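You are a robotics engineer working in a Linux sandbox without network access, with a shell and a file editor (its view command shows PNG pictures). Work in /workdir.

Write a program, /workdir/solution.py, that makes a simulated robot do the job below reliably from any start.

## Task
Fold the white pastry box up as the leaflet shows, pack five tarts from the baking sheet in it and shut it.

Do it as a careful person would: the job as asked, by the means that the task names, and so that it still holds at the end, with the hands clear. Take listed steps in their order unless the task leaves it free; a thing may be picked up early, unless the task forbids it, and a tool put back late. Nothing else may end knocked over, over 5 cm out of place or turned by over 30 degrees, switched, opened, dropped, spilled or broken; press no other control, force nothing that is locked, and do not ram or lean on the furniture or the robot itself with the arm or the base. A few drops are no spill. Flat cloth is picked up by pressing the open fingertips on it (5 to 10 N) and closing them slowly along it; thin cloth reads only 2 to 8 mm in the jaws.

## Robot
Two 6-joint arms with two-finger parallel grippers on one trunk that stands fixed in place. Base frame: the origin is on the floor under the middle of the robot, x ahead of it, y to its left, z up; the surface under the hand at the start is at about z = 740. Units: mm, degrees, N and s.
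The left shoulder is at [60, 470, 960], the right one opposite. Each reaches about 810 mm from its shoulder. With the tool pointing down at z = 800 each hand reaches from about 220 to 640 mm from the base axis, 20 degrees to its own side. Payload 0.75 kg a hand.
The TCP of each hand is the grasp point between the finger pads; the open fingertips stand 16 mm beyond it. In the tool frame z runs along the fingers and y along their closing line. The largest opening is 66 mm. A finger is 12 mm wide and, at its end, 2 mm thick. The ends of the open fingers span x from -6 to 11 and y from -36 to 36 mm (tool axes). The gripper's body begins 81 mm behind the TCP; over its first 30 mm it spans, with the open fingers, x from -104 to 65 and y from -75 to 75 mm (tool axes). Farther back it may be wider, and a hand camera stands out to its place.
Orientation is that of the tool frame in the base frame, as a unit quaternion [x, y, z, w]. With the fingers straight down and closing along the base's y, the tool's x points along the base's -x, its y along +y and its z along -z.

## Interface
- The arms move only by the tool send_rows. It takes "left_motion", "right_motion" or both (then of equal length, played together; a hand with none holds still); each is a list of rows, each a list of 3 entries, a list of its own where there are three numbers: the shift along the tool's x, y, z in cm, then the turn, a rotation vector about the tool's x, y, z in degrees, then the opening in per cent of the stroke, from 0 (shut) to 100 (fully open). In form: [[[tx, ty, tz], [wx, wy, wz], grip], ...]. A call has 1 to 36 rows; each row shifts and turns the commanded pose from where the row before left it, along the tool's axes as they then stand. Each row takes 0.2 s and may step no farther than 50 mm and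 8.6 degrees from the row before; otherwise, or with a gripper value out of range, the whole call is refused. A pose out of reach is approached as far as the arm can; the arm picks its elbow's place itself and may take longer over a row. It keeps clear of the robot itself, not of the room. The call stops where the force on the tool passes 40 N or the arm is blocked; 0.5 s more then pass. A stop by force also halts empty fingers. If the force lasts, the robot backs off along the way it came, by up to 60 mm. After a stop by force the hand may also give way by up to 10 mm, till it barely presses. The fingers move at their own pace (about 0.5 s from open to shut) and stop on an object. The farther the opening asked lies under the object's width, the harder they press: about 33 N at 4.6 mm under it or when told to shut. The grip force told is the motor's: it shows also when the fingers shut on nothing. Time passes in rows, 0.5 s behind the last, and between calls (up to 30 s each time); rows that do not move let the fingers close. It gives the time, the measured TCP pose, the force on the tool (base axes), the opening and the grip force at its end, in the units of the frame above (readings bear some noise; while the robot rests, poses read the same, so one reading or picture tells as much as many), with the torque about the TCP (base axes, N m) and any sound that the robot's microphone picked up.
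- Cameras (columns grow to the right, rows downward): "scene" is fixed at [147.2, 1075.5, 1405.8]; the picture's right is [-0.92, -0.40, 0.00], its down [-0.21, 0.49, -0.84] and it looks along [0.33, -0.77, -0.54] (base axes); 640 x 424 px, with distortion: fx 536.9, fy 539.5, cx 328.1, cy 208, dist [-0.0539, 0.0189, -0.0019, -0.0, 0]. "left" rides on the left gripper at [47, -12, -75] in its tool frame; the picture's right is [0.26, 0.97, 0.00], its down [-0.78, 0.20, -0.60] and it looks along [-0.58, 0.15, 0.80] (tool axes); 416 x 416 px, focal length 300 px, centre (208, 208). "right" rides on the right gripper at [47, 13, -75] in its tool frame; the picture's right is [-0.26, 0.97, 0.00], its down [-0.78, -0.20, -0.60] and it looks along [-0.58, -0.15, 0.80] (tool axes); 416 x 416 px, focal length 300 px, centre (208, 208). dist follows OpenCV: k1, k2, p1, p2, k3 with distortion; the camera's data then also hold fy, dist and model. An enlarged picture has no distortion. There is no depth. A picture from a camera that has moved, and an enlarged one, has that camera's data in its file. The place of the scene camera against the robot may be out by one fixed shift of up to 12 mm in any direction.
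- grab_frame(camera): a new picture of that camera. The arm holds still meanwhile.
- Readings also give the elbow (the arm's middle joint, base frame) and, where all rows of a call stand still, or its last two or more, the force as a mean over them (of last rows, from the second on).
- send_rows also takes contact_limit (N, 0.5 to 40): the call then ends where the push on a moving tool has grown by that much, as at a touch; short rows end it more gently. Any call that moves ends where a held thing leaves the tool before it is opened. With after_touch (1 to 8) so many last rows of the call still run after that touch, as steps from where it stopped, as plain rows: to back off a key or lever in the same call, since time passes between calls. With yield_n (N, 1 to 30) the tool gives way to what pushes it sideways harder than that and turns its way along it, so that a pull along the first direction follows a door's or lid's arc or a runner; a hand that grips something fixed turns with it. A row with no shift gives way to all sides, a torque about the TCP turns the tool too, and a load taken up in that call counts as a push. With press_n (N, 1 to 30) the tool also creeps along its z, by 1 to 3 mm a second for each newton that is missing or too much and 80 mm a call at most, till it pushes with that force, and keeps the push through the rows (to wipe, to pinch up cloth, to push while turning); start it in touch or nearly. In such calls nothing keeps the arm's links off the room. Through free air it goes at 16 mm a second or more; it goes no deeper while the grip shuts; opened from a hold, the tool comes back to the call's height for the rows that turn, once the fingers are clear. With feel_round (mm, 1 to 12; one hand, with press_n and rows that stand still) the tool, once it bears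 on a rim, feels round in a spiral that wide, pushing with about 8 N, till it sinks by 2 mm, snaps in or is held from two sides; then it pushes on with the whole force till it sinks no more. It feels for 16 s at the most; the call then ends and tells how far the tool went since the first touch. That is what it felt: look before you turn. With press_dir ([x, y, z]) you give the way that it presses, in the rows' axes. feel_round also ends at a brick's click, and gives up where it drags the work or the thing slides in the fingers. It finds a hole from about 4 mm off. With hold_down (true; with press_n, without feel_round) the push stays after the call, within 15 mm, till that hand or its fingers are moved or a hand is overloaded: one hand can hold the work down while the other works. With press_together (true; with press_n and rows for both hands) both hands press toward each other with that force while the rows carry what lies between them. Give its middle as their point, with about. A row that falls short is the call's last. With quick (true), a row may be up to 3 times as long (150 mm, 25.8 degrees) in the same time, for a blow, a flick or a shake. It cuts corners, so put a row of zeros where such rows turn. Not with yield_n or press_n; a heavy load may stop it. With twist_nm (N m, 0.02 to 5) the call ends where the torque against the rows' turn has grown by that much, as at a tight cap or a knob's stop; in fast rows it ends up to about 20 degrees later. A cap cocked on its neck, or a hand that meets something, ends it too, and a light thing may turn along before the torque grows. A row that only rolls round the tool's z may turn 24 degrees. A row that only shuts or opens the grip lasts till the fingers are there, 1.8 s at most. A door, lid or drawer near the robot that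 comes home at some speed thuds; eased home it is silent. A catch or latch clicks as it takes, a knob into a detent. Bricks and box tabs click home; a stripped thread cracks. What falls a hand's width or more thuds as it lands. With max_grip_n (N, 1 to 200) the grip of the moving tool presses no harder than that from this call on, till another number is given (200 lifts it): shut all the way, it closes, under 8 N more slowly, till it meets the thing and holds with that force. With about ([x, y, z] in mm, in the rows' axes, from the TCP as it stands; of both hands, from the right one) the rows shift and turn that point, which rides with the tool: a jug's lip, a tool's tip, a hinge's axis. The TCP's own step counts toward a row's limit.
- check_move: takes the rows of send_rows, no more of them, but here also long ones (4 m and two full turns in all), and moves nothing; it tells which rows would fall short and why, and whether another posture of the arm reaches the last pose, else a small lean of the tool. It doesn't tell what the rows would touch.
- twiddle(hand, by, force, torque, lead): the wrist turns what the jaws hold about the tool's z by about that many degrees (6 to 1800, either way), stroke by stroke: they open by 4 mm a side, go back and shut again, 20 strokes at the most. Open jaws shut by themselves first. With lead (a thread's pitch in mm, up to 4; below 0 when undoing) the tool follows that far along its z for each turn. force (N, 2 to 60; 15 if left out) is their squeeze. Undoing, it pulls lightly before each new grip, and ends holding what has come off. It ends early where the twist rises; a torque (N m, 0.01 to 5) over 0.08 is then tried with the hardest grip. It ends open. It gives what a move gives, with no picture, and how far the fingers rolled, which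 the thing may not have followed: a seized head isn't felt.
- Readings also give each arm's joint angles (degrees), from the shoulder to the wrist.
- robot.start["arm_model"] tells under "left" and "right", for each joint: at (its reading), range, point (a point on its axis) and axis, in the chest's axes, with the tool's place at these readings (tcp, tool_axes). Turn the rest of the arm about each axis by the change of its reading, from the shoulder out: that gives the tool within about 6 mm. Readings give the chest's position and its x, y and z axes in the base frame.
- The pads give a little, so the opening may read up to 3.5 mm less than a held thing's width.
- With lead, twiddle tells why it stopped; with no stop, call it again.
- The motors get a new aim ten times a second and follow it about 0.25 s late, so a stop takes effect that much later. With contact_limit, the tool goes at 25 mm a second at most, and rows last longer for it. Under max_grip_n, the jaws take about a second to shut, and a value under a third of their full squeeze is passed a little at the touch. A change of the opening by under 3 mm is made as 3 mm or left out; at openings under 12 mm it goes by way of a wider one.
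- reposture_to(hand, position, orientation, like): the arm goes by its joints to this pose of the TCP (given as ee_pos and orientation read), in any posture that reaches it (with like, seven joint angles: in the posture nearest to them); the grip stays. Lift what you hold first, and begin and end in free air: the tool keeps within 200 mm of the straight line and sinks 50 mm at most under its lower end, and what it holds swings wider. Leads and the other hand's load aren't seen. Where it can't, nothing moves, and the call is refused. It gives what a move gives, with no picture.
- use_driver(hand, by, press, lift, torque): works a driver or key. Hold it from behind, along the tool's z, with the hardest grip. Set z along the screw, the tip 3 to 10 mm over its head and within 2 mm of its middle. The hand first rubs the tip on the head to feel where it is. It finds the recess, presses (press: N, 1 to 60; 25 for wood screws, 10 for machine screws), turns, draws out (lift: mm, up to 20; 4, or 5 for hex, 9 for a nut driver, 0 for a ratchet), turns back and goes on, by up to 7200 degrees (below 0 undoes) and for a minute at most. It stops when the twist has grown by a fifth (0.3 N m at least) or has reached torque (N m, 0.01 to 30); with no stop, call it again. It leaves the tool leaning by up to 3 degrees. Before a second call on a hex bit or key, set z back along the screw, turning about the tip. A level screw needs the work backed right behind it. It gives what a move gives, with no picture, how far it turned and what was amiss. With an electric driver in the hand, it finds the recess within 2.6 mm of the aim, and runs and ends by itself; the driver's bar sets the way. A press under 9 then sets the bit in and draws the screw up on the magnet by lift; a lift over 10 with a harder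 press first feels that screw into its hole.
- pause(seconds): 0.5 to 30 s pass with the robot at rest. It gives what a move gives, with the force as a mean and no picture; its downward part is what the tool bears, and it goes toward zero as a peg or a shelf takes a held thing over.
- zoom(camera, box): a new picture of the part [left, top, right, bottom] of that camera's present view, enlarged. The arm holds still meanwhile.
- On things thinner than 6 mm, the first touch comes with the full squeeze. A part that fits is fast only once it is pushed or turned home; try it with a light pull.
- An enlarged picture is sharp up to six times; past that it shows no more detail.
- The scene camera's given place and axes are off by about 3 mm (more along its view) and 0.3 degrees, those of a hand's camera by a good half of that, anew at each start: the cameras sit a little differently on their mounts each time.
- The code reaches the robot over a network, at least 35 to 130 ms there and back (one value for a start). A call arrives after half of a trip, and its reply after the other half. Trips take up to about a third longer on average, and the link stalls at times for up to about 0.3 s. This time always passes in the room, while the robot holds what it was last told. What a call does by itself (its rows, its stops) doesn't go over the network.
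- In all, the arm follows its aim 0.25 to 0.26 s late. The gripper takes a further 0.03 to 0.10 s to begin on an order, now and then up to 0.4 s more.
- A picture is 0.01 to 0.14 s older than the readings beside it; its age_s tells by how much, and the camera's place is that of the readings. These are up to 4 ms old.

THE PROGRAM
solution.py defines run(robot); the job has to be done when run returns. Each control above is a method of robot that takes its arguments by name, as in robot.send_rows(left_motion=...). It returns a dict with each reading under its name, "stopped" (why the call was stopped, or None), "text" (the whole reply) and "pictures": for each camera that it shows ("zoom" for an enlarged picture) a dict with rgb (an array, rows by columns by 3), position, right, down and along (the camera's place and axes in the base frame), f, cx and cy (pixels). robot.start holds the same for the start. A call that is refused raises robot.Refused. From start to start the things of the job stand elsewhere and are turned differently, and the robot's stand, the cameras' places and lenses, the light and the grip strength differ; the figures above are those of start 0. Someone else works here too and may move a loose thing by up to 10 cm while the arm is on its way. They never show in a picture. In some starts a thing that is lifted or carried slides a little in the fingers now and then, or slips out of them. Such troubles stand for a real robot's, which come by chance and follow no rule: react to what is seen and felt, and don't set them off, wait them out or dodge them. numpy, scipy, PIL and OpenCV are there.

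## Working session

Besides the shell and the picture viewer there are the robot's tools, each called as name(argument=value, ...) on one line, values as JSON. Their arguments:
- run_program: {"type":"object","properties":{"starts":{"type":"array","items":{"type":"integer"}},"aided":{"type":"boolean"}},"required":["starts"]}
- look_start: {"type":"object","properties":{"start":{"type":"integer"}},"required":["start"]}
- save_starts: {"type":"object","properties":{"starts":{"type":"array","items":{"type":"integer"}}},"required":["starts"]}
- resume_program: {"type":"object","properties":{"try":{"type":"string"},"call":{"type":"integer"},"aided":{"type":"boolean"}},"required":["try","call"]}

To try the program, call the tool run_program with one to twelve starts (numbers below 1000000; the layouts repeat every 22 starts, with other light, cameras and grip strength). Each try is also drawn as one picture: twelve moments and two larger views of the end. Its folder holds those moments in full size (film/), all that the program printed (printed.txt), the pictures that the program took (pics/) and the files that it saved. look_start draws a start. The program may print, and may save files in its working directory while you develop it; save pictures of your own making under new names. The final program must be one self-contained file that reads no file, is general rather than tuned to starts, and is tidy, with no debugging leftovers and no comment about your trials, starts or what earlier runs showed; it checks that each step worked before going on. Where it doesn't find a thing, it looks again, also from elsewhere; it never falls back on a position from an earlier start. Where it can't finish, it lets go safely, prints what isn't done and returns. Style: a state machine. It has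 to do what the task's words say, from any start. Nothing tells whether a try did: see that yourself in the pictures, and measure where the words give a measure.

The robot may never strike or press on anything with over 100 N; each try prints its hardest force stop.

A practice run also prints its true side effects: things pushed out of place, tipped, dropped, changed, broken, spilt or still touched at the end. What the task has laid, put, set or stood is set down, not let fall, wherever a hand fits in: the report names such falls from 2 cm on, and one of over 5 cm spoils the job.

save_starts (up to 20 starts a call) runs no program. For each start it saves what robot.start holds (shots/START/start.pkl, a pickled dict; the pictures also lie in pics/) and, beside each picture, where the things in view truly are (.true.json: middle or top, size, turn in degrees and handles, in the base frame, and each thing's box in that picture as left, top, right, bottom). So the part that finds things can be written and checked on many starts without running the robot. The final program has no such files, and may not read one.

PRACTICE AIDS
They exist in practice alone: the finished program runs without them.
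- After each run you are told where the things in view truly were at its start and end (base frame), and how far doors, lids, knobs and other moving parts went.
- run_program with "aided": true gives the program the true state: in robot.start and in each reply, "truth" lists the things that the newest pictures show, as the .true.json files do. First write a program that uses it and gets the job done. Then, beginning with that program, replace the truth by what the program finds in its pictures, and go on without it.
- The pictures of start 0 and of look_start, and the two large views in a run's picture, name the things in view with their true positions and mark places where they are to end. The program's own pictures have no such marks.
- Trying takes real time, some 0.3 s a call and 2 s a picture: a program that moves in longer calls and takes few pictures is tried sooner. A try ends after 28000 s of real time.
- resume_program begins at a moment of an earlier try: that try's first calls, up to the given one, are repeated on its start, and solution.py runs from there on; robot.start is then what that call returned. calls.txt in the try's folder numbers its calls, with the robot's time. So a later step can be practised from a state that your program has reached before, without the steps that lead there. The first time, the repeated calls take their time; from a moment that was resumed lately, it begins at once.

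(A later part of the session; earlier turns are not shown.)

```bash
cd /workdir; cat src/c_rig.py
```

```text
# ---------------------------------------------------------------- moving and looking

FULL_GAP = 66.0
TIP_X, TIP_Z, TIP_THICKNESS = 2.0, 16.0, 2.5
TIP = np.array([TIP_X, 0, TIP_Z])
FIRM = 12.0


class Trouble(Exception):
    """A step cannot go on as planned."""


class Arm:
    """What one arm was last told, and where its motors stand.

    The joints are soft: each lags by a sag and by a drag against its last motion, and both grow with the lever
    that the hand's weight has on it.
    """
    SAG, SAG_PER_MM = np.radians([-0.05, 0.65, -0.23, 0.05, 0, -0.1]), np.radians([0, 39, 5, 50, 41, 0]) / 1e4
    DRAG, DRAG_PER_MM = np.radians([0.13, -0.16, 0.06, 0.17, 0.17, 0.13]), np.radians([0, 22, 13, 0, 0, 0]) / 1e4
    STIFFNESS = 1000 * np.array([75, 265, 240, 60, 50, 15.0])

    def __init__(self, kinematics):
        self.kinematics, self.q = kinematics, kinematics.home.copy()
        self.opening = self.gap = FULL_GAP
        self.restart(kinematics.tcp)

    def restart(self, aim):
        self.aim, self.goal, self.led = aim, self.q, self.q
        self.slack, self.trim, self.wrench = np.zeros(6), np.zeros(6), np.zeros(6)

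    def row_to(self, q, wrench, opening):
        """The row that brings the joints to q while the tool exerts this force and moment."""
        T, J = self.kinematics.jacobian(q)
        lever = J.T @ np.r_[0, 0, 1, np.cross(-100 * T[:3, 2], (0, 0, 1))]
        self.trim = self.trim * np.exp(-np.abs(q - self.goal).max() / 1.5)
        led = q + J.T @ wrench / self.STIFFNESS + self.trim
        if max(wrench[2], self.wrench[2]) > -FIRM:
            self.slack = np.clip(self.slack + (led - self.led) / np.radians(0.12), -1, 1)
        drag = np.maximum(self.DRAG + self.DRAG_PER_MM * np.abs(lever), 0)
        aim = self.kinematics.forward(led + self.SAG + self.SAG_PER_MM * lever + self.slack * drag)
        step = to_twist(inv(self.aim) @ aim)
        step /= max(1, np.linalg.norm(step[:3]) / 49, np.degrees(np.linalg.norm(step[3:])) / 8.5)
        self.goal, self.led, self.aim, self.wrench, self.opening = q, led, self.aim @ from_twist(step), wrench, opening
        return [(step[:3] / 10).tolist(), np.degrees(step[3:]).tolist(), float(100 * opening / FULL_GAP)]


class Stop:
    """A point of a hand's way: the tool's pose, its opening, and the push that it exerts at a point of the tool."""

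    def __init__(self, place, opening=None, push=(0, 0, 0), at=TIP, moment=(0, 0, 0)):
        self.place, self.opening = place, opening
        self.wrench = np.r_[push, np.cross(place[:3, :3] @ at, push) + moment]


class Rig:
    """The robot, moved in true poses: the belief's calibration turns them into the motors' terms."""

    def __init__(self, robot):
        self.robot, self.belief = robot, Belief(robot.start)
        self.arms = {hand: Arm(self.belief.arms[hand]) for hand in HANDS}
        self.reply, self.scene = robot.start, View('scene', robot.start['pictures']['scene'])

    def told(self, hand):
        return pose(self.reply[hand + '_ee_pos'], Rotation.from_quat(self.reply[hand + '_orientation']).as_matrix())

    def read(self, reply):
        self.reply = reply
        for hand, arm in self.arms.items():
            near = np.radians(reply[hand + '_joint angles'])[Kinematics.JOINTS]
            arm.q, arm.gap = arm.kinematics.inverse(self.told(hand), near)[0], reply[hand + '_finger_gap']

    def at(self, hand):
        return self.belief.tool_pose(hand, self.arms[hand].q)

    def bound_for(self, hand):
        return self.belief.tool_pose(hand, self.arms[hand].goal)

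    def posture(self, hand, place):
        """The joint angles for a pose, with the wrist the usual way round."""
        here = place[:2, 3] - (60, 470 * SIGN[hand])
        for forearm, roll in ((0, 0), (0, 120), (0, -120), (70, -60), (-70, 60), (70, 90), (-70, -90)):
            q, miss = self.belief.joints_for(hand, place, np.radians([-bearing(here), 30, 90, forearm, 55, roll]))
            if miss < 2 and q[4] > 0:
                return q
        raise Trouble(f'the {hand} hand does not reach {place[:3, 3].round()}')

    def swing(self, hand, place):
        """Let the robot find its way through free air. This also fixes the commanded pose, which rows only add to."""
        arm, q = self.arms[hand], self.posture(hand, place)
        aim = arm.kinematics.forward(q)
        self.read(self.robot.reposture_to(hand=hand, position=aim[:3, 3].tolist(),
                                          orientation=Rotation.from_matrix(aim[:3, :3]).as_quat().tolist(),
                                          like=np.insert(np.degrees(q), 2, 0).tolist()))
        arm.restart(aim)

    def travel(self, places, opening=None, **options):
        """Bring the hands through free air to these poses, turning all joints evenly."""
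        plans = {}
        for hand, place in places.items():
            arm, end = self.arms[hand], self.posture(hand, place)
            way = [arm.kinematics.forward(q) for q in np.linspace(arm.goal, end, 9)]
            count = 8 * max(len(between(a, b, 0.42, 0.075)) for a, b in zip(way, way[1:])) // 100 + 1
            plans[hand] = [(q, np.zeros(6), arm.opening if opening is None else opening)
                           for q in np.linspace(arm.goal, end, count + 1)[1:]]
        self.play(plans, **options)

    def plan(self, hand, stops, mm=35, degrees=7):
        """Joint angles, wrench and opening for each row of the way through these stops."""
        arm = self.arms[hand]
        rows, q, place, wrench, opening = [], arm.goal, self.bound_for(hand), arm.wrench, arm.opening
        for stop in stops:
            stop = stop if isinstance(stop, Stop) else Stop(stop)
            change, widen = stop.wrench - wrench, 0 if stop.opening is None else stop.opening - opening
            steps = between(place, stop.place, mm, degrees, np.linalg.norm(change[:3]) / 3)
            for k, step in enumerate(steps, 1):
                q, miss = self.belief.joints_for(hand, step, q)
                if miss > 2:
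                    raise Trouble(f'the {hand} hand does not reach {step[:3, 3].round()}')
                rows.append((q, wrench + change * k / len(steps), opening + widen * k / len(steps)))
            place, wrench, opening = stop.place, stop.wrench, opening + widen
        return rows

    def play(self, plans, **options):
        """Play the hands' plans together; a shorter one waits at its end."""
        length = max(map(len, plans.values()))
        for first in range(0, length, 36):
            motions = {hand + '_motion': [self.arms[hand].row_to(*rows[min(k, len(rows) - 1)])
                                          for k in range(first, min(first + 36, length))]
                       for hand, rows in plans.items()}
            self.read(self.robot.send_rows(**motions, **options))
            if self.reply['stopped']:
                for hand, arm in self.arms.items():
                    arm.restart(self.told(hand))
                raise Trouble(f"a move was stopped: {self.reply['stopped']}")

    def move(self, hand, *stops, mm=35, degrees=7, **options):
        self.play({hand: self.plan(hand, stops, mm, degrees)}, **options)

    def together(self, ways, mm=35, degrees=7, **options):
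        self.play({hand: self.plan(hand, stops, mm, degrees) for hand, stops in ways.items()}, **options)

    def settle(self, *hands, mm=1.5):
        """In free air: correct the aim till the fingertips are this near to their goal."""
        for _ in range(3):
            off = {hand: self.arms[hand] for hand in hands
                   if np.linalg.norm(apply(self.at(hand), TIP) - apply(self.bound_for(hand), TIP)) > mm}
            if not off:
                return
            for arm in off.values():
                arm.trim = arm.trim + 0.7 * np.clip(arm.goal - arm.q, -0.03, 0.03)
            self.play({hand: [(arm.goal, arm.wrench, arm.opening)] for hand, arm in off.items()})

    def grip(self, hands, opening, rows=1, **options):
        self.play({hand: [(self.arms[hand].goal, self.arms[hand].wrench, opening)] * rows for hand in hands}, **options)

    def wait(self, seconds):
        self.read(self.robot.pause(seconds=seconds))

    def view(self, camera):
        view = View(camera, self.robot.grab_frame(camera=camera)['pictures'][camera])
        if camera not in HANDS:
            return view, None
        arm = self.arms[camera]
        return view, arm.kinematics.inverse(view.told @ inv(self.belief.mounts[camera]), arm.q)[0]

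    def close_up(self, target, radius):
        """An enlarged picture from the scene camera of a ball round this point."""
        place = apply(inv(self.belief.camera_pose(self.scene, None)), target)
        half = radius * self.scene.focal[0] / place[2] * self.scene.size / self.scene.size[0]
        middle = np.clip(self.scene.pixels(place), half, self.scene.size - half)
        reply = self.robot.zoom(camera='scene', box=np.r_[middle - half, middle + half].astype(int).tolist())
        return View('scene', reply['pictures']['zoom']), None

    def look(self, camera):
        """Take a picture and learn from it. Tells whether the box was made out."""
        return self.belief.survey([self.view(camera)]) > 0

    def viewpoint(self, hand, turn, target, distance):
        """The tool pose from which the hand's camera has the target over the fingertips."""
        mount = self.belief.mounts[hand]
        ray = mount[:3, :3] @ np.array([0, -0.2, 1])
        return pose(target - turn @ (mount[:3, 3] + distance * ray / np.linalg.norm(ray)), turn)
```

```bash
cd /workdir; cat src/d_hands.py
```

```text
# ---------------------------------------------------------------- what the hands can do

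FINGER = (FULL_GAP + TIP_THICKNESS) / 2


def span(first, last, step):
    """Even steps of at most this size from the first value (left out) to the last."""
    return np.linspace(first, last, int(abs(last - first) / step) + 2)[1:]


def touch(frame, point, turn, push=(0, 0, 0), opening=None, offset=0.0):
    """A stop with the fingertips, or the one at this offset along the closing line, on a point of the frame."""
    tip = np.array([TIP_X, offset, TIP_Z])
    return Stop(frame @ pose(point - turn @ tip, turn), opening, frame[:3, :3] @ push, tip)


def reaching(hand, point, yaw=0, least=0):
    """The tool's turn that leans away from the shoulder just enough to reach a point near the table."""
    way = point[:2] - (60, 470 * SIGN[hand])
    return tool(yaw, max(least, np.degrees(np.arcsin(np.clip((np.linalg.norm(way) - 550) / 216, 0, 1)))), bearing(way))


def crease_frame(box, name, along=0.0):
    """A frame on a crease of the floor: x runs along the crease, y outward and z up."""
    axis = AXES[INDEX[name]]
    return box @ from_axes(PIVOTS[INDEX[name]] + along * np.abs(axis), axis, np.cross((0, 0, 1), axis), (0, 0, 1))


def polar(angle, radial, tangential=0.0):
    """In a crease's frame: so far along a panel that stands at this angle, and so far toward its inner face."""
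    return np.r_[0, radial * unit(angle) + tangential * unit(angle + 90)]


class Hands(Rig):
    """Moves of both hands at the box."""

    def __init__(self, robot):
        super().__init__(robot)
        self.holding = None

    @property
    def box(self):
        return self.belief.box_pose()

    def way_out(self, hand, mm=90):
        """Back along the fingers to this height over the table, then away from the other hand."""
        place = self.bound_for(hand)
        way = -place[:3, 2] if place[2, 2] < -0.7 else np.array([0, 0, 1])
        up = pose(way * max(0, TABLE + mm - place[2, 3]) / way[2]) @ place
        return [up, pose((0, SIGN[hand] * np.clip(130 - SIGN[hand] * up[1, 3], 0, 90), 0)) @ up]

    def rise(self, mm=90):
        self.holding = None
        self.together({hand: self.way_out(hand, mm) for hand in HANDS})

    def inspect(self, target=(0, 0, 0), distance=330):
        """Stand back and look with all cameras, widening the search till the box is made out."""
        self.rise()
        target = apply(self.box, target)
        self.travel({'left': self.viewpoint('left', tool(-24, 12, -24), target, distance),
                     'right': self.viewpoint('right', tool(100, 20, 90), target, distance)}, FULL_GAP, max_grip_n=200)
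        shots = [self.view('left'), self.view('right'), self.close_up(target, 260)]
        for mm, degrees in ((6, 3), (15, 8)):
            self.belief.doubt_box(mm, degrees)
            if self.belief.survey(shots) > 1:
                return
        raise Trouble('the box is not in sight')

    def grasp(self, name, tip, way, flip=1, back=0.0, opening=None, **angles):
        """A stop with the fingers on both faces of a panel, pointing along it to a place given in the flat blank."""
        folded = np.array([angles.get(other, self.belief.angle(other)) for other in PANELS])
        z, y = np.r_[unit(way), 0], np.array([0, 0, flip])
        turn = np.array([np.cross(y, z), y, z]).T
        return touch(self.box @ panel_frames(folded)[INDEX[name]], np.r_[tip, 0] - back * z, turn, opening=opening)

    def hold(self, hand, spot, press, lean=33, yaw=0, toward=None):
        """Pin the floor to the table with the shut fingers."""
        box, turn = self.box, tool(yaw, lean, toward or -75 * SIGN[hand])
        self.travel({hand: touch(box, (*spot, 110), turn).place}, 0, max_grip_n=200)
        self.move(hand, touch(box, (*spot, 12), turn))
        self.settle(hand)
        self.move(hand, touch(box, (*spot, 3), turn), touch(box, (*spot, 3), turn, (0, 0, -press)), mm=5)
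        self.holding = hand

    def work(self, hand, stops, mm=5, **options):
        """Move one hand through these stops while the holding hand leans against its push."""
        plans = {hand: self.plan(hand, stops, mm)}
        if self.holding:
            arm, place = self.arms[self.holding], self.bound_for(self.holding)
            plans[self.holding] = [(arm.goal, Stop(place, push=np.r_[-0.65 * wrench[:2], arm.wrench[2]]).wrench, 0)
                                   for _, wrench, _ in plans[hand]]
        self.play(plans, **options)

    def follow(self, hand, stops, limit=12):
        """Work through the stops one by one, pushing harder by what the hand has stayed behind."""
        arm, extra = self.arms[hand], np.zeros(3)
        for stop in stops:
            lever = stop.place[:3, :3] @ TIP
            stop.wrench = stop.wrench + np.r_[extra, np.cross(lever, extra)]
            self.work(hand, [stop])
            J = arm.kinematics.jacobian(arm.q)[1][:3]
            behind = apply(stop.place, TIP) - apply(self.at(hand), TIP)
            extra = extra + 0.5 * np.linalg.solve(J / arm.STIFFNESS @ J.T, behind)
            extra /= max(1, np.linalg.norm(extra) / limit)
            self.probe(f'x{extra.round()}')

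    def drag(self, spots, goal, press=9):
        """Press open fingertips on these spots of the card and slide the box to the goal pose."""
        box, ways = self.box, {}
        for hand, spot in spots.items():
            way = apply(goal, (*spot, 0)) - apply(box, (*spot, 0))
            push = 0.3 * press * way / (np.linalg.norm(way) + 1) - (0, 0, press)

            def at(frame, w, force=(0, 0, 0)):
                point = apply(frame, (*spot, w))
                return touch(np.eye(4), point, reaching(hand, point, least=18 * (len(spots) - 1)), force, 0)
            ways[hand] = [[at(box, 100), at(box, 14)], [at(box, 2.5), at(box, 2.5, (0, 0, -press))],
                          [at(frame, 2.5, push) for frame in [box] + between(box, goal, 10, 2)]
                          + [at(goal, 2.5, (0, 0, -press)), at(goal, 14)]]
        self.travel({hand: way[0][0].place for hand, way in ways.items()}, 0, max_grip_n=200)
        for part, mm in enumerate((35, 5, 15)):
            self.together({hand: way[part] for hand, way in ways.items()}, mm, max_grip_n=200)
        self.belief.expect_box(*goal[:2, 3], bearing(goal[:2, 0]), 8, 3 if len(spots) > 1 else 12)

    def aside(self, hand):
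        self.travel({hand: pose((300, 270 * SIGN[hand], 970), tool(-30 * SIGN[hand]))})

    def place_box(self, x, y):
        """Slide the box to a place with its lid pointing ahead: from afar with one hand, then with both."""
        for _ in range(4):
            here, heading = self.box[:3, 3], bearing(self.box[:2, 0])
            if np.hypot(here[0] - x, here[1] - y) < 14 and abs(heading) < 5:
                return
            if np.hypot(here[0] - x, here[1] - y) > 70 or abs(heading) < 3:
                self.aside('right')
                self.drag({'left': (0, 0) if self.belief.angle('sideL') > 30 else (30, 0)}, pose((x, y, here[2]), rz(heading)))
            else:
                hand = 'left' if heading > 0 else 'right'
                self.drag({hand: (160, 60 * SIGN[hand]), OTHER[hand]: (-15, -35 * SIGN[hand])}, pose((x, y, here[2])))
            self.inspect()
        raise Trouble('the box does not stay where it is pushed')

    def poke(self, hand, frame, turn, finger, way):
        """Lift a panel by the friction of one open fingertip on its edge, along a way of places, forces, openings."""
        def at(point, force=(0, 0, 0), opening=FULL_GAP):
            return touch(frame, np.array(point, float), turn, force, opening, finger * opening / 2)
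        length, push = way[0][0][1], way[0][1][1]
        if np.linalg.norm(self.bound_for(hand)[:3, 3] - at((0, length, 0)).place[:3, 3]) > 50:
            self.travel({hand: at((0, length + 5, 100)).place}, FULL_GAP, max_grip_n=200)
        self.move(hand, at((0, length + 5, 10)))
        self.settle(hand)
        self.move(hand, at((0, length + 5, -1)), at((0, length + 5, -1), (0, 0, -4)), mm=4)
        self.work(hand, [at((0, length, -1), (0, push, w)) for w in np.r_[-4:1.6:0.5]]
                  + [at((0, length, w), (0, push, 1.5)) for w in range(3)])
        stops = [at(*step) for step in way[1:]]
        for k in range(0, len(stops), 8):
            self.work(hand, stops[k:k + 8], 9)
            self.probe(str(k))

    def raise_side(self, hand, along=-10):
        sign, name = SIGN[hand], 'sideL' if hand == 'left' else 'sideR'
        frame, turn = crease_frame(self.box, name, along), tool(90 - 90 * sign, 50, -90)

        def at(point, force=(0, 0, 0)):
            return touch(frame, np.array(point, float), turn, force, FULL_GAP, sign * FINGER)
        self.aside(hand)
        self.hold(OTHER[hand], (along, -32 * sign), 16, 28)
        if self.belief.angle(name) < 15:
            self.poke(hand, frame, tool(90 - 90 * sign, 9, -90), sign,
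                      [(polar(a, 45, -1), (0, np.interp(a, (25, 60), (-14, -9)), np.interp(a, (0, 25, 50), (1.5, 2, 0))))
                       for a in np.r_[0, 5:19:3, 22:58:5]] + [(polar(57, 51), (0, 0, 0)), (polar(47, 63), (0, 0, 0))])
        self.move(hand, at((0, 66, 50)), max_grip_n=200)
        self.work(hand, [at((0, 60, 6)), at((0, 40, 6))], 12)
        self.work(hand, [at(polar(a, 33, -4), polar(a, 0, np.interp(a, (30, 60, 130, 156), (3, 6, 6, 14))))
                         for a in range(30, 157, 7)])
        self.wait(6)
        self.probe('over')
        self.work(hand, [at(polar(a, 33, -4)) for a in range(138, 70, -10)] + [at((0, 35, 45)), at((0, 35, 80))], 10)
        self.belief.expect_angle(name, 60, 24)
        for ear in ('earF', 'earB'):
            self.belief.expect_angle(ear + name[-1], -22, 17)

    def turn_ears(self, ears):
        """Pinch two ears at opposite corners; each hand turns its ear in while the other steadies the box."""
        def at(hand, angle, back=0, opening=None):
            tip = (106 if 'B' in ears[hand] else -106, 126.5 * SIGN[hand])
            return self.grasp(ears[hand], tip, (12 * np.sign(tip[0]) - 90) * SIGN[hand], -np.sign(tip[0] * tip[1]), back, opening, **{ears[hand]: angle})
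        angles = {hand: self.belief.angle(ears[hand]) for hand in HANDS}
        self.travel({hand: at(hand, angles[hand], 95).place for hand in HANDS}, 28)
        self.together({hand: [at(hand, angles[hand], 24)] for hand in HANDS})
        self.settle(*HANDS, mm=2.5)
        self.together({hand: [at(hand, angles[hand])] for hand in HANDS}, 10)
        self.grip(HANDS, 0)
        self.probe('pinched')
        for hand, back in zip(HANDS, (72, 94)):
            self.move(hand, *[at(hand, a) for a in span(angles[hand], 158, 7.8)], degrees=8)
            self.wait(5)
            self.probe(ears[hand])
            self.move(hand, *[at(hand, a) for a in span(158, back, 7.8)], degrees=8)
            self.belief.expect_angle(ears[hand], 70, 24)
        self.move('left', *[at('left', a) for a in span(72, 94, 7.8)], degrees=8)
        self.grip(HANDS, 24)
        self.together({hand: [at(hand, 94, 70)] for hand in HANDS}, 20)

    def raise_front(self):
        def edge(a, below=0):
            bend = np.interp(a, (0, 12, 25, 45), (0, 9, 12, 6))
            return polar(a, 45) + polar(a + bend, 7) + polar(a + 1.9 * bend, 42.8, -1) - (0, 0, below)
        self.aside('left')
        self.hold('right', (14, -18), 12, 28, -90, 100)
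        frame, turn = crease_frame(self.box, 'front', 15), tool(180, 9, -90)
        self.poke('left', frame, turn, -1, [(edge(a), (0, -9.5, 0)) for a in np.r_[0:23:1.5]]
                  + [(edge(a), (0, -a / 2.5, 0)) for a in (18, 14, 10)] + [((0, 100, 14), (0, 0, 0))])
        self.poke('left', frame, turn, -1,
                  [(edge(a, np.interp(a, (0, 3, 50, 85), (0, 5, 8, 16))),
                    (0, -np.interp(a, (25, 50), (6.5, 4)), np.interp(a, (25, 40), (1.5, 0))),
                    np.interp(a, (30, 70), (FULL_GAP, 24))) for a in np.r_[0, 4:28:2.5, 29:90:4]])
        self.wait(3)
        self.probe('up')
        self.work('left', [touch(frame, point, turn, (0, 0, 0), 24, -12) for point in (edge(70, 14), edge(50, 10), edge(45, 0) + (0, 10, 10))], 12)
        self.belief.expect_angle('front', 35, 20)

    def roll_front(self):
        frame = crease_frame(self.box, 'front', 22)

        def at(front, top, inner, way=0, push=0, off=0):
            point = polar(front, 45) + polar(front + top, 7) + polar(front + top + inner, 34, -1.5 - off)
            lean = np.interp(front + top + inner, (50, 90, 135, 160, 180), (12, 30, 20, 10, 0))
            opening = 44 if front + top + inner < 185 else 3 - point[1]
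            return touch(frame, point, tool(180, lean, -90), polar(way, push), opening, opening / 2 + 1.2)
        start = self.belief.angle('front')
        self.aside('left')
        self.hold('right', (20, -14), 14, 31, -90, 105)
        first = at(start, 0, 0, off=20)
        self.travel({'left': pose((0, 0, 60)) @ first.place}, 44)
        self.move('left', first)
        self.work('left', [at(a, 0, 0, a + 90, 3.5, off=3) for a in span(start, 88, 5)], 12)
        self.probe('up')
        for step in ((6, 5, 200, 3.5), (11, 9, 220, 6.5), (19, 14, 232, 10.5), (28, 17, 240, 12.5), (45, 12, 250, 9.5),
                     (62, 9, 260, 7.5), (80, 9, 265, 7)):
            self.work('left', [at(90, *step)], 3)
            self.probe(str(step))
        self.holding = None
        self.move('right', *self.way_out('right'))
        self.probe('alone')
        for step in ((90, 15, 270, 10), (90, 28, 270, 15), (90, 45, 280, 11), (90, 60, 295, 9), (90, 75, 310, 7)):
            self.work('left', [at(90, *step)], 3)
            self.probe(str(step))
        self.move('left', touch(frame, np.array([0, -3.5, 13]), tool(180), opening=0))
        self.grip(['left'], 0, 5)
        self.probe('squeezed')
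        self.grip(['left'], 26)
        self.probe('open')
        self.move('left', touch(frame, np.array([0, -3.5, 80]), tool(180)), mm=15)
        for name in ('front', 'top', 'inner'):
            self.belief.expect_angle(name, 70, 20)
```

```bash
cd /workdir; cat src/b_vision.py
```

```text
# ---------------------------------------------------------------- pictures

def sample(image, pixels):
    pixels = pixels.astype(np.float32)
    return cv2.remap(image, pixels[..., 0], pixels[..., 1], cv2.INTER_LINEAR, borderMode=cv2.BORDER_REPLICATE)


class View:
    """A picture, with the measures that tell how well a model's edges lie on it."""

    def __init__(self, camera, picture):
        self.camera, self.rgb = camera, picture['rgb']
        self.told = from_axes(picture['position'], picture['right'], picture['down'], picture['along'])
        self.focal = np.array([picture['f'], picture.get('fy', picture['f'])])
        self.centre = np.array([picture['cx'], picture['cy']]) - 0.5
        self.size = np.array(self.rgb.shape[1::-1])
        if 'dist' in picture:
            K = np.array([[self.focal[0], 0, self.centre[0]], [0, self.focal[1], self.centre[1]], [0, 0, 1]])
            self.rgb = cv2.undistort(self.rgb, K, np.array(picture['dist'], float))
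        self.light = cv2.GaussianBlur(self.rgb[..., 0].astype(np.float32) + 12, (0, 0), 0.7)
        self.slopes = {}
        soft = cv2.GaussianBlur(self.rgb.astype(np.float32), (0, 0), 1.2) + 8
        self.green = np.float32(np.log(soft[..., 1] ** 2 / (soft[..., 0] * soft[..., 2])) > 0.33)
        dark = np.uint8((soft.max(2) < 0.36 * np.percentile(soft[..., 0], 97)) & (self.green == 0))
        self.dark = np.float32(cv2.dilate(cv2.erode(dark, np.ones((7, 7))), np.ones((13, 13))))

    def slope(self, blur):
        """The direction in which the picture turns lighter, at this blur; short where it hardly does."""
        if blur not in self.slopes:
            smooth = cv2.GaussianBlur(np.log(self.light), (0, 0), blur)
            slope = np.dstack([cv2.Sobel(smooth, cv2.CV_32F, 1, 0), cv2.Sobel(smooth, cv2.CV_32F, 0, 1)]) / 8
            slope /= np.maximum(np.linalg.norm(slope, axis=2, keepdims=True), 0.06 / blur)
            slope[[0, -1]] = slope[:, [0, -1]] = 0
            self.slopes[blur] = slope
        return self.slopes[blur]

    def pixels(self, points):
        return points[..., :2] / np.maximum(points[..., 2:], 1) * self.focal + self.centre

    def inside(self, points, margin=3):
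        pixels = self.pixels(points)
        return (points[..., 2] > 25) & (pixels > margin).all(-1) & (pixels < self.size - 1 - margin).all(-1)

    def normals(self, points, tangent, outward):
        pixels = self.pixels(points)
        along, out = self.pixels(points + tangent) - pixels, self.pixels(points + outward) - pixels
        normal = along[..., ::-1] * (1, -1) / (np.linalg.norm(along, axis=-1, keepdims=True) + 1e-9)
        return normal * np.sign((normal * out).sum(-1, keepdims=True))

    def edges(self, box, angles, skip=()):
        """The model's edge samples in the picture, for the box's pose in the camera's frame.

        Panels that hang on the creases in skip are left out, and so is what the dark hands hide.
        """
        panel, points, tangent, outward, cut = visible_edges(angles, inv(box)[:3, 3])
        points, tangent, outward = apply(box, points), tangent @ box[:3, :3].T, outward @ box[:3, :3].T
        keep = self.inside(points) & ~CARRIED[panel][:, list(skip)].any(1)
        keep[keep] = sample(self.dark, self.pixels(points[None, keep]))[0] < 0.5 if keep.any() else False
        return panel[keep], points[keep], tangent[keep], outward[keep], cut[keep]

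    def support(self, points, tangent, outward, blur=2):
        """From 0 to 1 for each sample: how plainly the picture turns darker outward there."""
        fall = -(sample(self.slope(blur), self.pixels(points)) * self.normals(points, tangent, outward)).sum(-1)
        return np.clip(fall, 0, 1) ** 4

    def evidence(self, box, angles, crease, skip):
        """How much the picture speaks for the panels on this crease: edges for them, bare table against."""
        panel, points, tangent, outward, cut = self.edges(box, angles, skip)
        own = cut & CARRIED[panel, crease]
        if not own.any():
            return 0.0
        bare = sample(self.green, self.pixels((points - 5 * outward)[None, own]))
        return (self.support(points[None, own], tangent[None, own], outward[None, own]) - 0.2 - bare).sum()

    def best_move(self, box, angles, moves, skip, blur=2):
        """The one of these moves (in the camera's frame) that lays the cut edges best on the picture."""
        _, points, tangent, outward, cut = self.edges(box, angles, skip)
        pick = np.nonzero(cut)[0][::max(1, cut.sum() // 150)]
        if not len(pick):
            return np.eye(4)
        R = moves[:, :3, :3].transpose(0, 2, 1)
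        score = self.support(points[pick] @ R + moves[:, None, :3, 3], tangent[pick] @ R, outward[pick] @ R, blur)
        return moves[score.sum(1).argmax()]

    def offsets(self, pixels, normal, cut, reach):
        """How far along each normal the picture's edge lies, and how much that counts."""
        steps = np.arange(-reach - 1, reach + 1.01, 0.5)
        line = pixels[:, None] + steps[:, None] * normal[:, None]
        profile = sum(sample(self.light, line + k * normal[:, None, ::-1] * (1, -1)) for k in (-1.5, 0, 1.5))
        fall = (profile[:, :-2] - profile[:, 2:]) / profile.max(1, keepdims=True)
        fall, steps = np.where(cut[:, None], fall, np.abs(fall)), steps[2:-2]
        before, here, after = fall[:, :-2], fall[:, 1:-1], fall[:, 2:]
        merit = ((here >= before) & (here > after)) * np.minimum(here, 0.12) * np.exp(-0.7 * (steps / reach) ** 2)
        best = np.arange(len(pixels)), merit.argmax(1)
        a, b, c = before[best], here[best], after[best]
        offset = steps[best[1]] + np.clip(0.25 * (a - c) / np.minimum(a - 2 * b + c, -1e-6), -0.5, 0.5)
        return offset, np.clip((b - 0.015) / 0.06, 0, 1) * (merit[best] > 0) * np.where(cut, 1, 0.3)

    def fit(self, box, prior_box, prior_angles, prior_information, skip):
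        """Pull the model's edges onto the picture's. Gives pose, angles, their information and the matches."""
        angles = prior_angles
        for reach in (9, 6, 6, 4, 3, 3, 2.5):
            panel, points, tangent, outward, cut = self.edges(box, angles, skip)
            if len(panel) < 10:
                return None
            normal = self.normals(points, tangent, outward)
            offset, weight = self.offsets(self.pixels(points), normal, cut, reach)
            pull = normal * self.focal / points[:, 2:]
            pull = np.c_[pull, -(pull * points[:, :2]).sum(1) / points[:, 2]]
            frames = box @ panel_frames(angles)
            axes = np.einsum('kij,kj->ki', frames[:, :3, :3], AXES)
            pivots = np.einsum('kij,kj->ki', frames[:, :3, :3], PIVOTS) + frames[:, :3, 3]
            swing = np.einsum('ni,nki->nk', pull, np.cross(axes, points[:, None] - pivots)) * CARRIED[panel]
            J = np.c_[pull, np.cross(points, pull), np.radians(swing)]
            strayed = np.r_[to_twist(box @ inv(prior_box)), angles - prior_angles]
            step = np.zeros(J.shape[1])
            for k in (2, 4, 6, 8):
                trust = J.T * weight / (1 + ((offset - J @ step) / max(0.6, reach / k)) ** 2) ** 2
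                step = np.linalg.solve(trust @ J + prior_information, trust @ offset - prior_information @ strayed)
            box, angles = from_twist(step) @ box, angles + step[6:]
        matched = (np.abs(offset - J @ step) < 1.2) & (weight > 0.2)
        return Fit(box, angles, trust @ J, panel, self.pixels(points), matched)

    def from_above(self, camera, height, low, high, cell):
        """The picture laid on a level plane (rows along y, columns along x), and where it has data."""
        x, y = np.meshgrid(np.arange(low[0], high[0], cell), np.arange(low[1], high[1], cell))
        points = apply(inv(camera), np.dstack([x, y, np.full(x.shape, height)]))
        return sample(self.rgb, self.pixels(points)).astype(np.float32), self.inside(points)


class Fit:
    def __init__(self, box, angles, information, panel, pixels, matched):
        self.box, self.angles, self.information = box, angles, information
        self.panel, self.pixels, self.matched = panel, pixels, matched

    def count(self, name):
        return int(self.matched[self.panel == INDEX[name]].sum())


def find_blank(view, camera):
    """The flat blank's x, y and heading anywhere on the table, with the share of its outline that shows."""
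    low, high, cell, radius = np.array([-150, -650]), np.array([1050, 950]), 4.0, 80
    top, seen = view.from_above(camera, TABLE + 2 * HALF_CARD, low, high, cell)
    top = cv2.GaussianBlur(top, (0, 0), 0.8) + 8
    greenness = np.log(top[..., 1] ** 2 / (top[..., 0] * top[..., 2]))
    green = (seen & (greenness > 0.3)).astype(np.float32)
    pale = (seen & (greenness < 0.3) & (top[..., 0] > 1.3 * np.median(top[..., 0][green > 0]))).astype(np.float32)
    shape = MASKS.max(0)
    best = (-np.inf,)
    for heading in range(-180, 180, 3):
        A = rz(heading)[:2, :2] / cell
        body = cv2.warpAffine(shape, np.c_[A, radius - A @ MASK_ORIGIN], (2 * radius + 1,) * 2)
        near = np.ones((7, 7), np.uint8)
        inner, outer = np.float32(body - cv2.erode(body, near)), np.float32(cv2.dilate(body, near) - body)
        score = cv2.filter2D(pale - green, -1, inner - outer + 0.15 * body, borderType=cv2.BORDER_CONSTANT)
        score /= (inner + outer + 0.15 * body).sum()
        row, col = np.unravel_index(score.argmax(), score.shape)
        best = max(best, (float(score[row, col]), low[0] + col * cell, low[1] + row * cell, heading))
    return best[1:], best[0]


# ---------------------------------------------------------------- what is known

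class Belief:
    """A Kalman filter over the errors of arms and cameras, the box's pose and its creases' angles."""
    OFFSETS = {'left': slice(0, 6), 'right': slice(15, 21)}
    BASE = {'left': slice(6, 9), 'right': slice(21, 24)}
    MOUNT = {'left': slice(9, 15), 'right': slice(24, 30), 'scene': slice(30, 36)}
    BOX, ANGLES = slice(36, 42), slice(42, 42 + len(PANELS))
    VIEW_NOISE = np.r_[[0.3] * 3, np.radians([0.07] * 3), [0.3] * len(PANELS)]

    def __init__(self, start):
        chest = np.array(start['chest position'])
        self.arms = {hand: Kinematics(start['arm_model'][hand], chest) for hand in HANDS}
        self.mounts = {hand: inv(self.arms[hand].tcp) @ View(hand, start['pictures'][hand]).told for hand in HANDS}
        arm = np.r_[np.radians([1, 1, 1, 2, 3, 3]), [4] * 3, [1.7] * 3, np.radians([0.2] * 3)]
        spread = np.r_[arm, arm, [8] * 3, np.radians([0.35] * 3), 1, 1, 0.05, 0.01, 0.01, 1, [0.01] * len(PANELS)]
        self.x, self.P = np.zeros(len(spread)), np.diag(spread ** 2)
        self.x[self.BOX][2] = TABLE + HALF_CARD

    def tool_pose(self, hand, q, x=None):
        x = self.x if x is None else x
        return pose(x[self.BASE[hand]]) @ self.arms[hand].forward(q + x[self.OFFSETS[hand]])

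    def joints_for(self, hand, goal, near):
        offsets = self.x[self.OFFSETS[hand]]
        q, miss = self.arms[hand].inverse(pose(-self.x[self.BASE[hand]]) @ goal, near + offsets)
        return q - offsets, miss

    def camera_pose(self, view, q, x=None):
        x = self.x if x is None else x
        mounted = view.told if q is None else self.tool_pose(view.camera, q, x) @ self.mounts[view.camera]
        return mounted @ from_twist(x[self.MOUNT[view.camera]])

    def box_pose(self, x=None):
        b = (self.x if x is None else x)[self.BOX]
        return pose(b[:3], rz(b[5]) @ ry(b[4]) @ rx(b[3]))

    @property
    def angles(self):
        return self.x[self.ANGLES]

    def angle(self, name):
        return self.angles[INDEX[name]]

    def _reset(self, i, value, spread):
        self.x[i], self.P[i], self.P[:, i] = value, 0, 0
        self.P[i, i] = spread ** 2

    def expect_box(self, x, y, heading, mm, degrees):
        for k, value, spread in ((0, x, mm), (1, y, mm), (5, heading, degrees)):
            self._reset(self.BOX.start + k, value, spread)

    def doubt_box(self, mm, degrees):
        for k, spread in ((0, mm), (1, mm), (5, degrees)):
            self.P[self.BOX.start + k, self.BOX.start + k] += spread ** 2

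    def expect_angle(self, name, value, spread):
        self._reset(self.ANGLES.start + INDEX[name], value, spread)

    def _seen_box(self, view, q, x):
        return inv(self.camera_pose(view, q, x)) @ self.box_pose(x)

    def _sensitivity(self, view, q, x):
        back = inv(self._seen_box(view, q, x))
        H = np.zeros((6 + len(PANELS), len(x)))
        H[6:, self.ANGLES] = np.eye(len(PANELS))
        for i, nudge in enumerate(np.eye(len(x))[:self.ANGLES.start] * 1e-5):
            H[:6, i] = to_twist(self._seen_box(view, q, x + nudge) @ back) / 1e-5
        return H

    def _search_turn(self, view, box, span, skip):
        steps = np.arange(-span, span + 0.01, 0.7)
        turns = rot(np.radians([(a, b, c) for a in steps for b in steps for c in steps[::3]]))
        wrist = np.array([0, 0, -60.0])
        moves = np.array([pose(wrist - R @ wrist, R) for R in turns])
        return view.best_move(box, self.angles, moves, skip) @ box

    def _search_place(self, view, box, mm, degrees, skip):
        steps = np.linspace(-1, 1, 19)
        while True:
            cell = max(mm, 2 * degrees) / 9
            moves = np.array([pose(turn=rz(turn)) for turn in degrees * steps])[:, None].repeat(len(steps) ** 2, 1)
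            moves[:, :, :2, 3] = mm * np.dstack(np.meshgrid(steps, steps)).reshape(-1, 2)
            blur = max(2, round(0.6 * cell * view.focal[0] / np.linalg.norm(box[:3, 3])))
            box = view.best_move(box, self.angles, box @ moves.reshape(-1, 4, 4) @ inv(box), skip, blur) @ box
            if cell < 3:
                return box
            mm, degrees = 2.5 * cell, 1.2 * cell

    def _doubtful(self):
        return np.nonzero(np.diag(self.P)[self.ANGLES] > 4 ** 2)[0]

    def _search_angle(self, shots, boxes, i):
        """The angle of one crease that all pictures together speak for most, with that evidence."""
        span = 2 * np.sqrt(np.diag(self.P)[self.ANGLES][i])
        values = self.angles[i] + np.linspace(-span, span, int(span / 1.2) + 1)
        skip = [j for j in self._doubtful() if j != i]
        scores = [sum(view.evidence(box, np.where(np.arange(len(PANELS)) == i, value, self.angles), i, skip)
                      for (view, _), box in zip(shots, boxes)) for value in values]
        best = np.argmax(scores - 2 * ((values - self.angles[i]) / span) ** 2)
        return values[best], scores[best]

    def measure(self, view, q):
        """Fit the box to a picture, leaving out the panels that are in doubt. Gives None if it does not fit."""
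        box = prior = self._seen_box(view, q, self.x)
        H = self._sensitivity(view, q, self.x)
        S = H @ self.P @ H.T + np.diag(self.VIEW_NOISE ** 2)
        spread, skip = np.sqrt(np.diag(self.P))[self.BOX], self._doubtful()
        tilt = np.degrees(np.sqrt(np.diag(H[3:6, :36] @ self.P[:36, :36] @ H[3:6, :36].T))).max()
        if tilt > 1.2:
            box = self._search_turn(view, box, 8.4, skip)
        elif spread[:2].max() > 3.5:
            box = self._search_place(view, box, 2 * spread[:2].max(), 2 * spread[5], skip)
        fit = view.fit(box, prior, self.angles.copy(), np.linalg.inv(S), skip)
        return fit if fit and fit.matched.sum() >= max(25, 0.5 * len(fit.matched)) else None

    def survey(self, shots):
        """Learn from pictures of one moment: first the box's place, then the creases in doubt.

        Gives the number of pictures that fit. A crease that none of them shows stays in doubt.
        """
        def learn():
            fitting = 0
            for view, q in shots:
                fit = self.measure(view, q)
                if fit:
                    self.absorb(view, q, fit)
                    fitting += 1
            return fitting
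        fitting, doubtful = learn(), self._doubtful()
        if fitting and len(doubtful):
            boxes = [self._seen_box(view, q, self.x) for view, q in shots]
            for i in doubtful:
                value, evidence = self._search_angle(shots, boxes, i)
                if evidence > 4:
                    self._reset(self.ANGLES.start + i, value, 3)
            learn()
        return fitting

    def sure(self, name):
        return INDEX[name] not in self._doubtful()

    def absorb(self, view, q, fit):
        """Take a fit into the filter."""
        x = self.x
        for _ in range(2):
            H = self._sensitivity(view, q, x)
            S = H @ self.P @ H.T + np.diag(self.VIEW_NOISE ** 2)
            gain = self.P @ H.T @ np.linalg.inv(S)
            surprise = np.r_[to_twist(fit.box @ inv(self._seen_box(view, q, x))), fit.angles - x[self.ANGLES]]
            x = self.x + gain @ (surprise + H @ (x - self.x))
        P = self.P - gain @ (S - np.linalg.inv(np.linalg.inv(S) + fit.information)) @ gain.T
        self.x, self.P = x, (P + P.T) / 2
```

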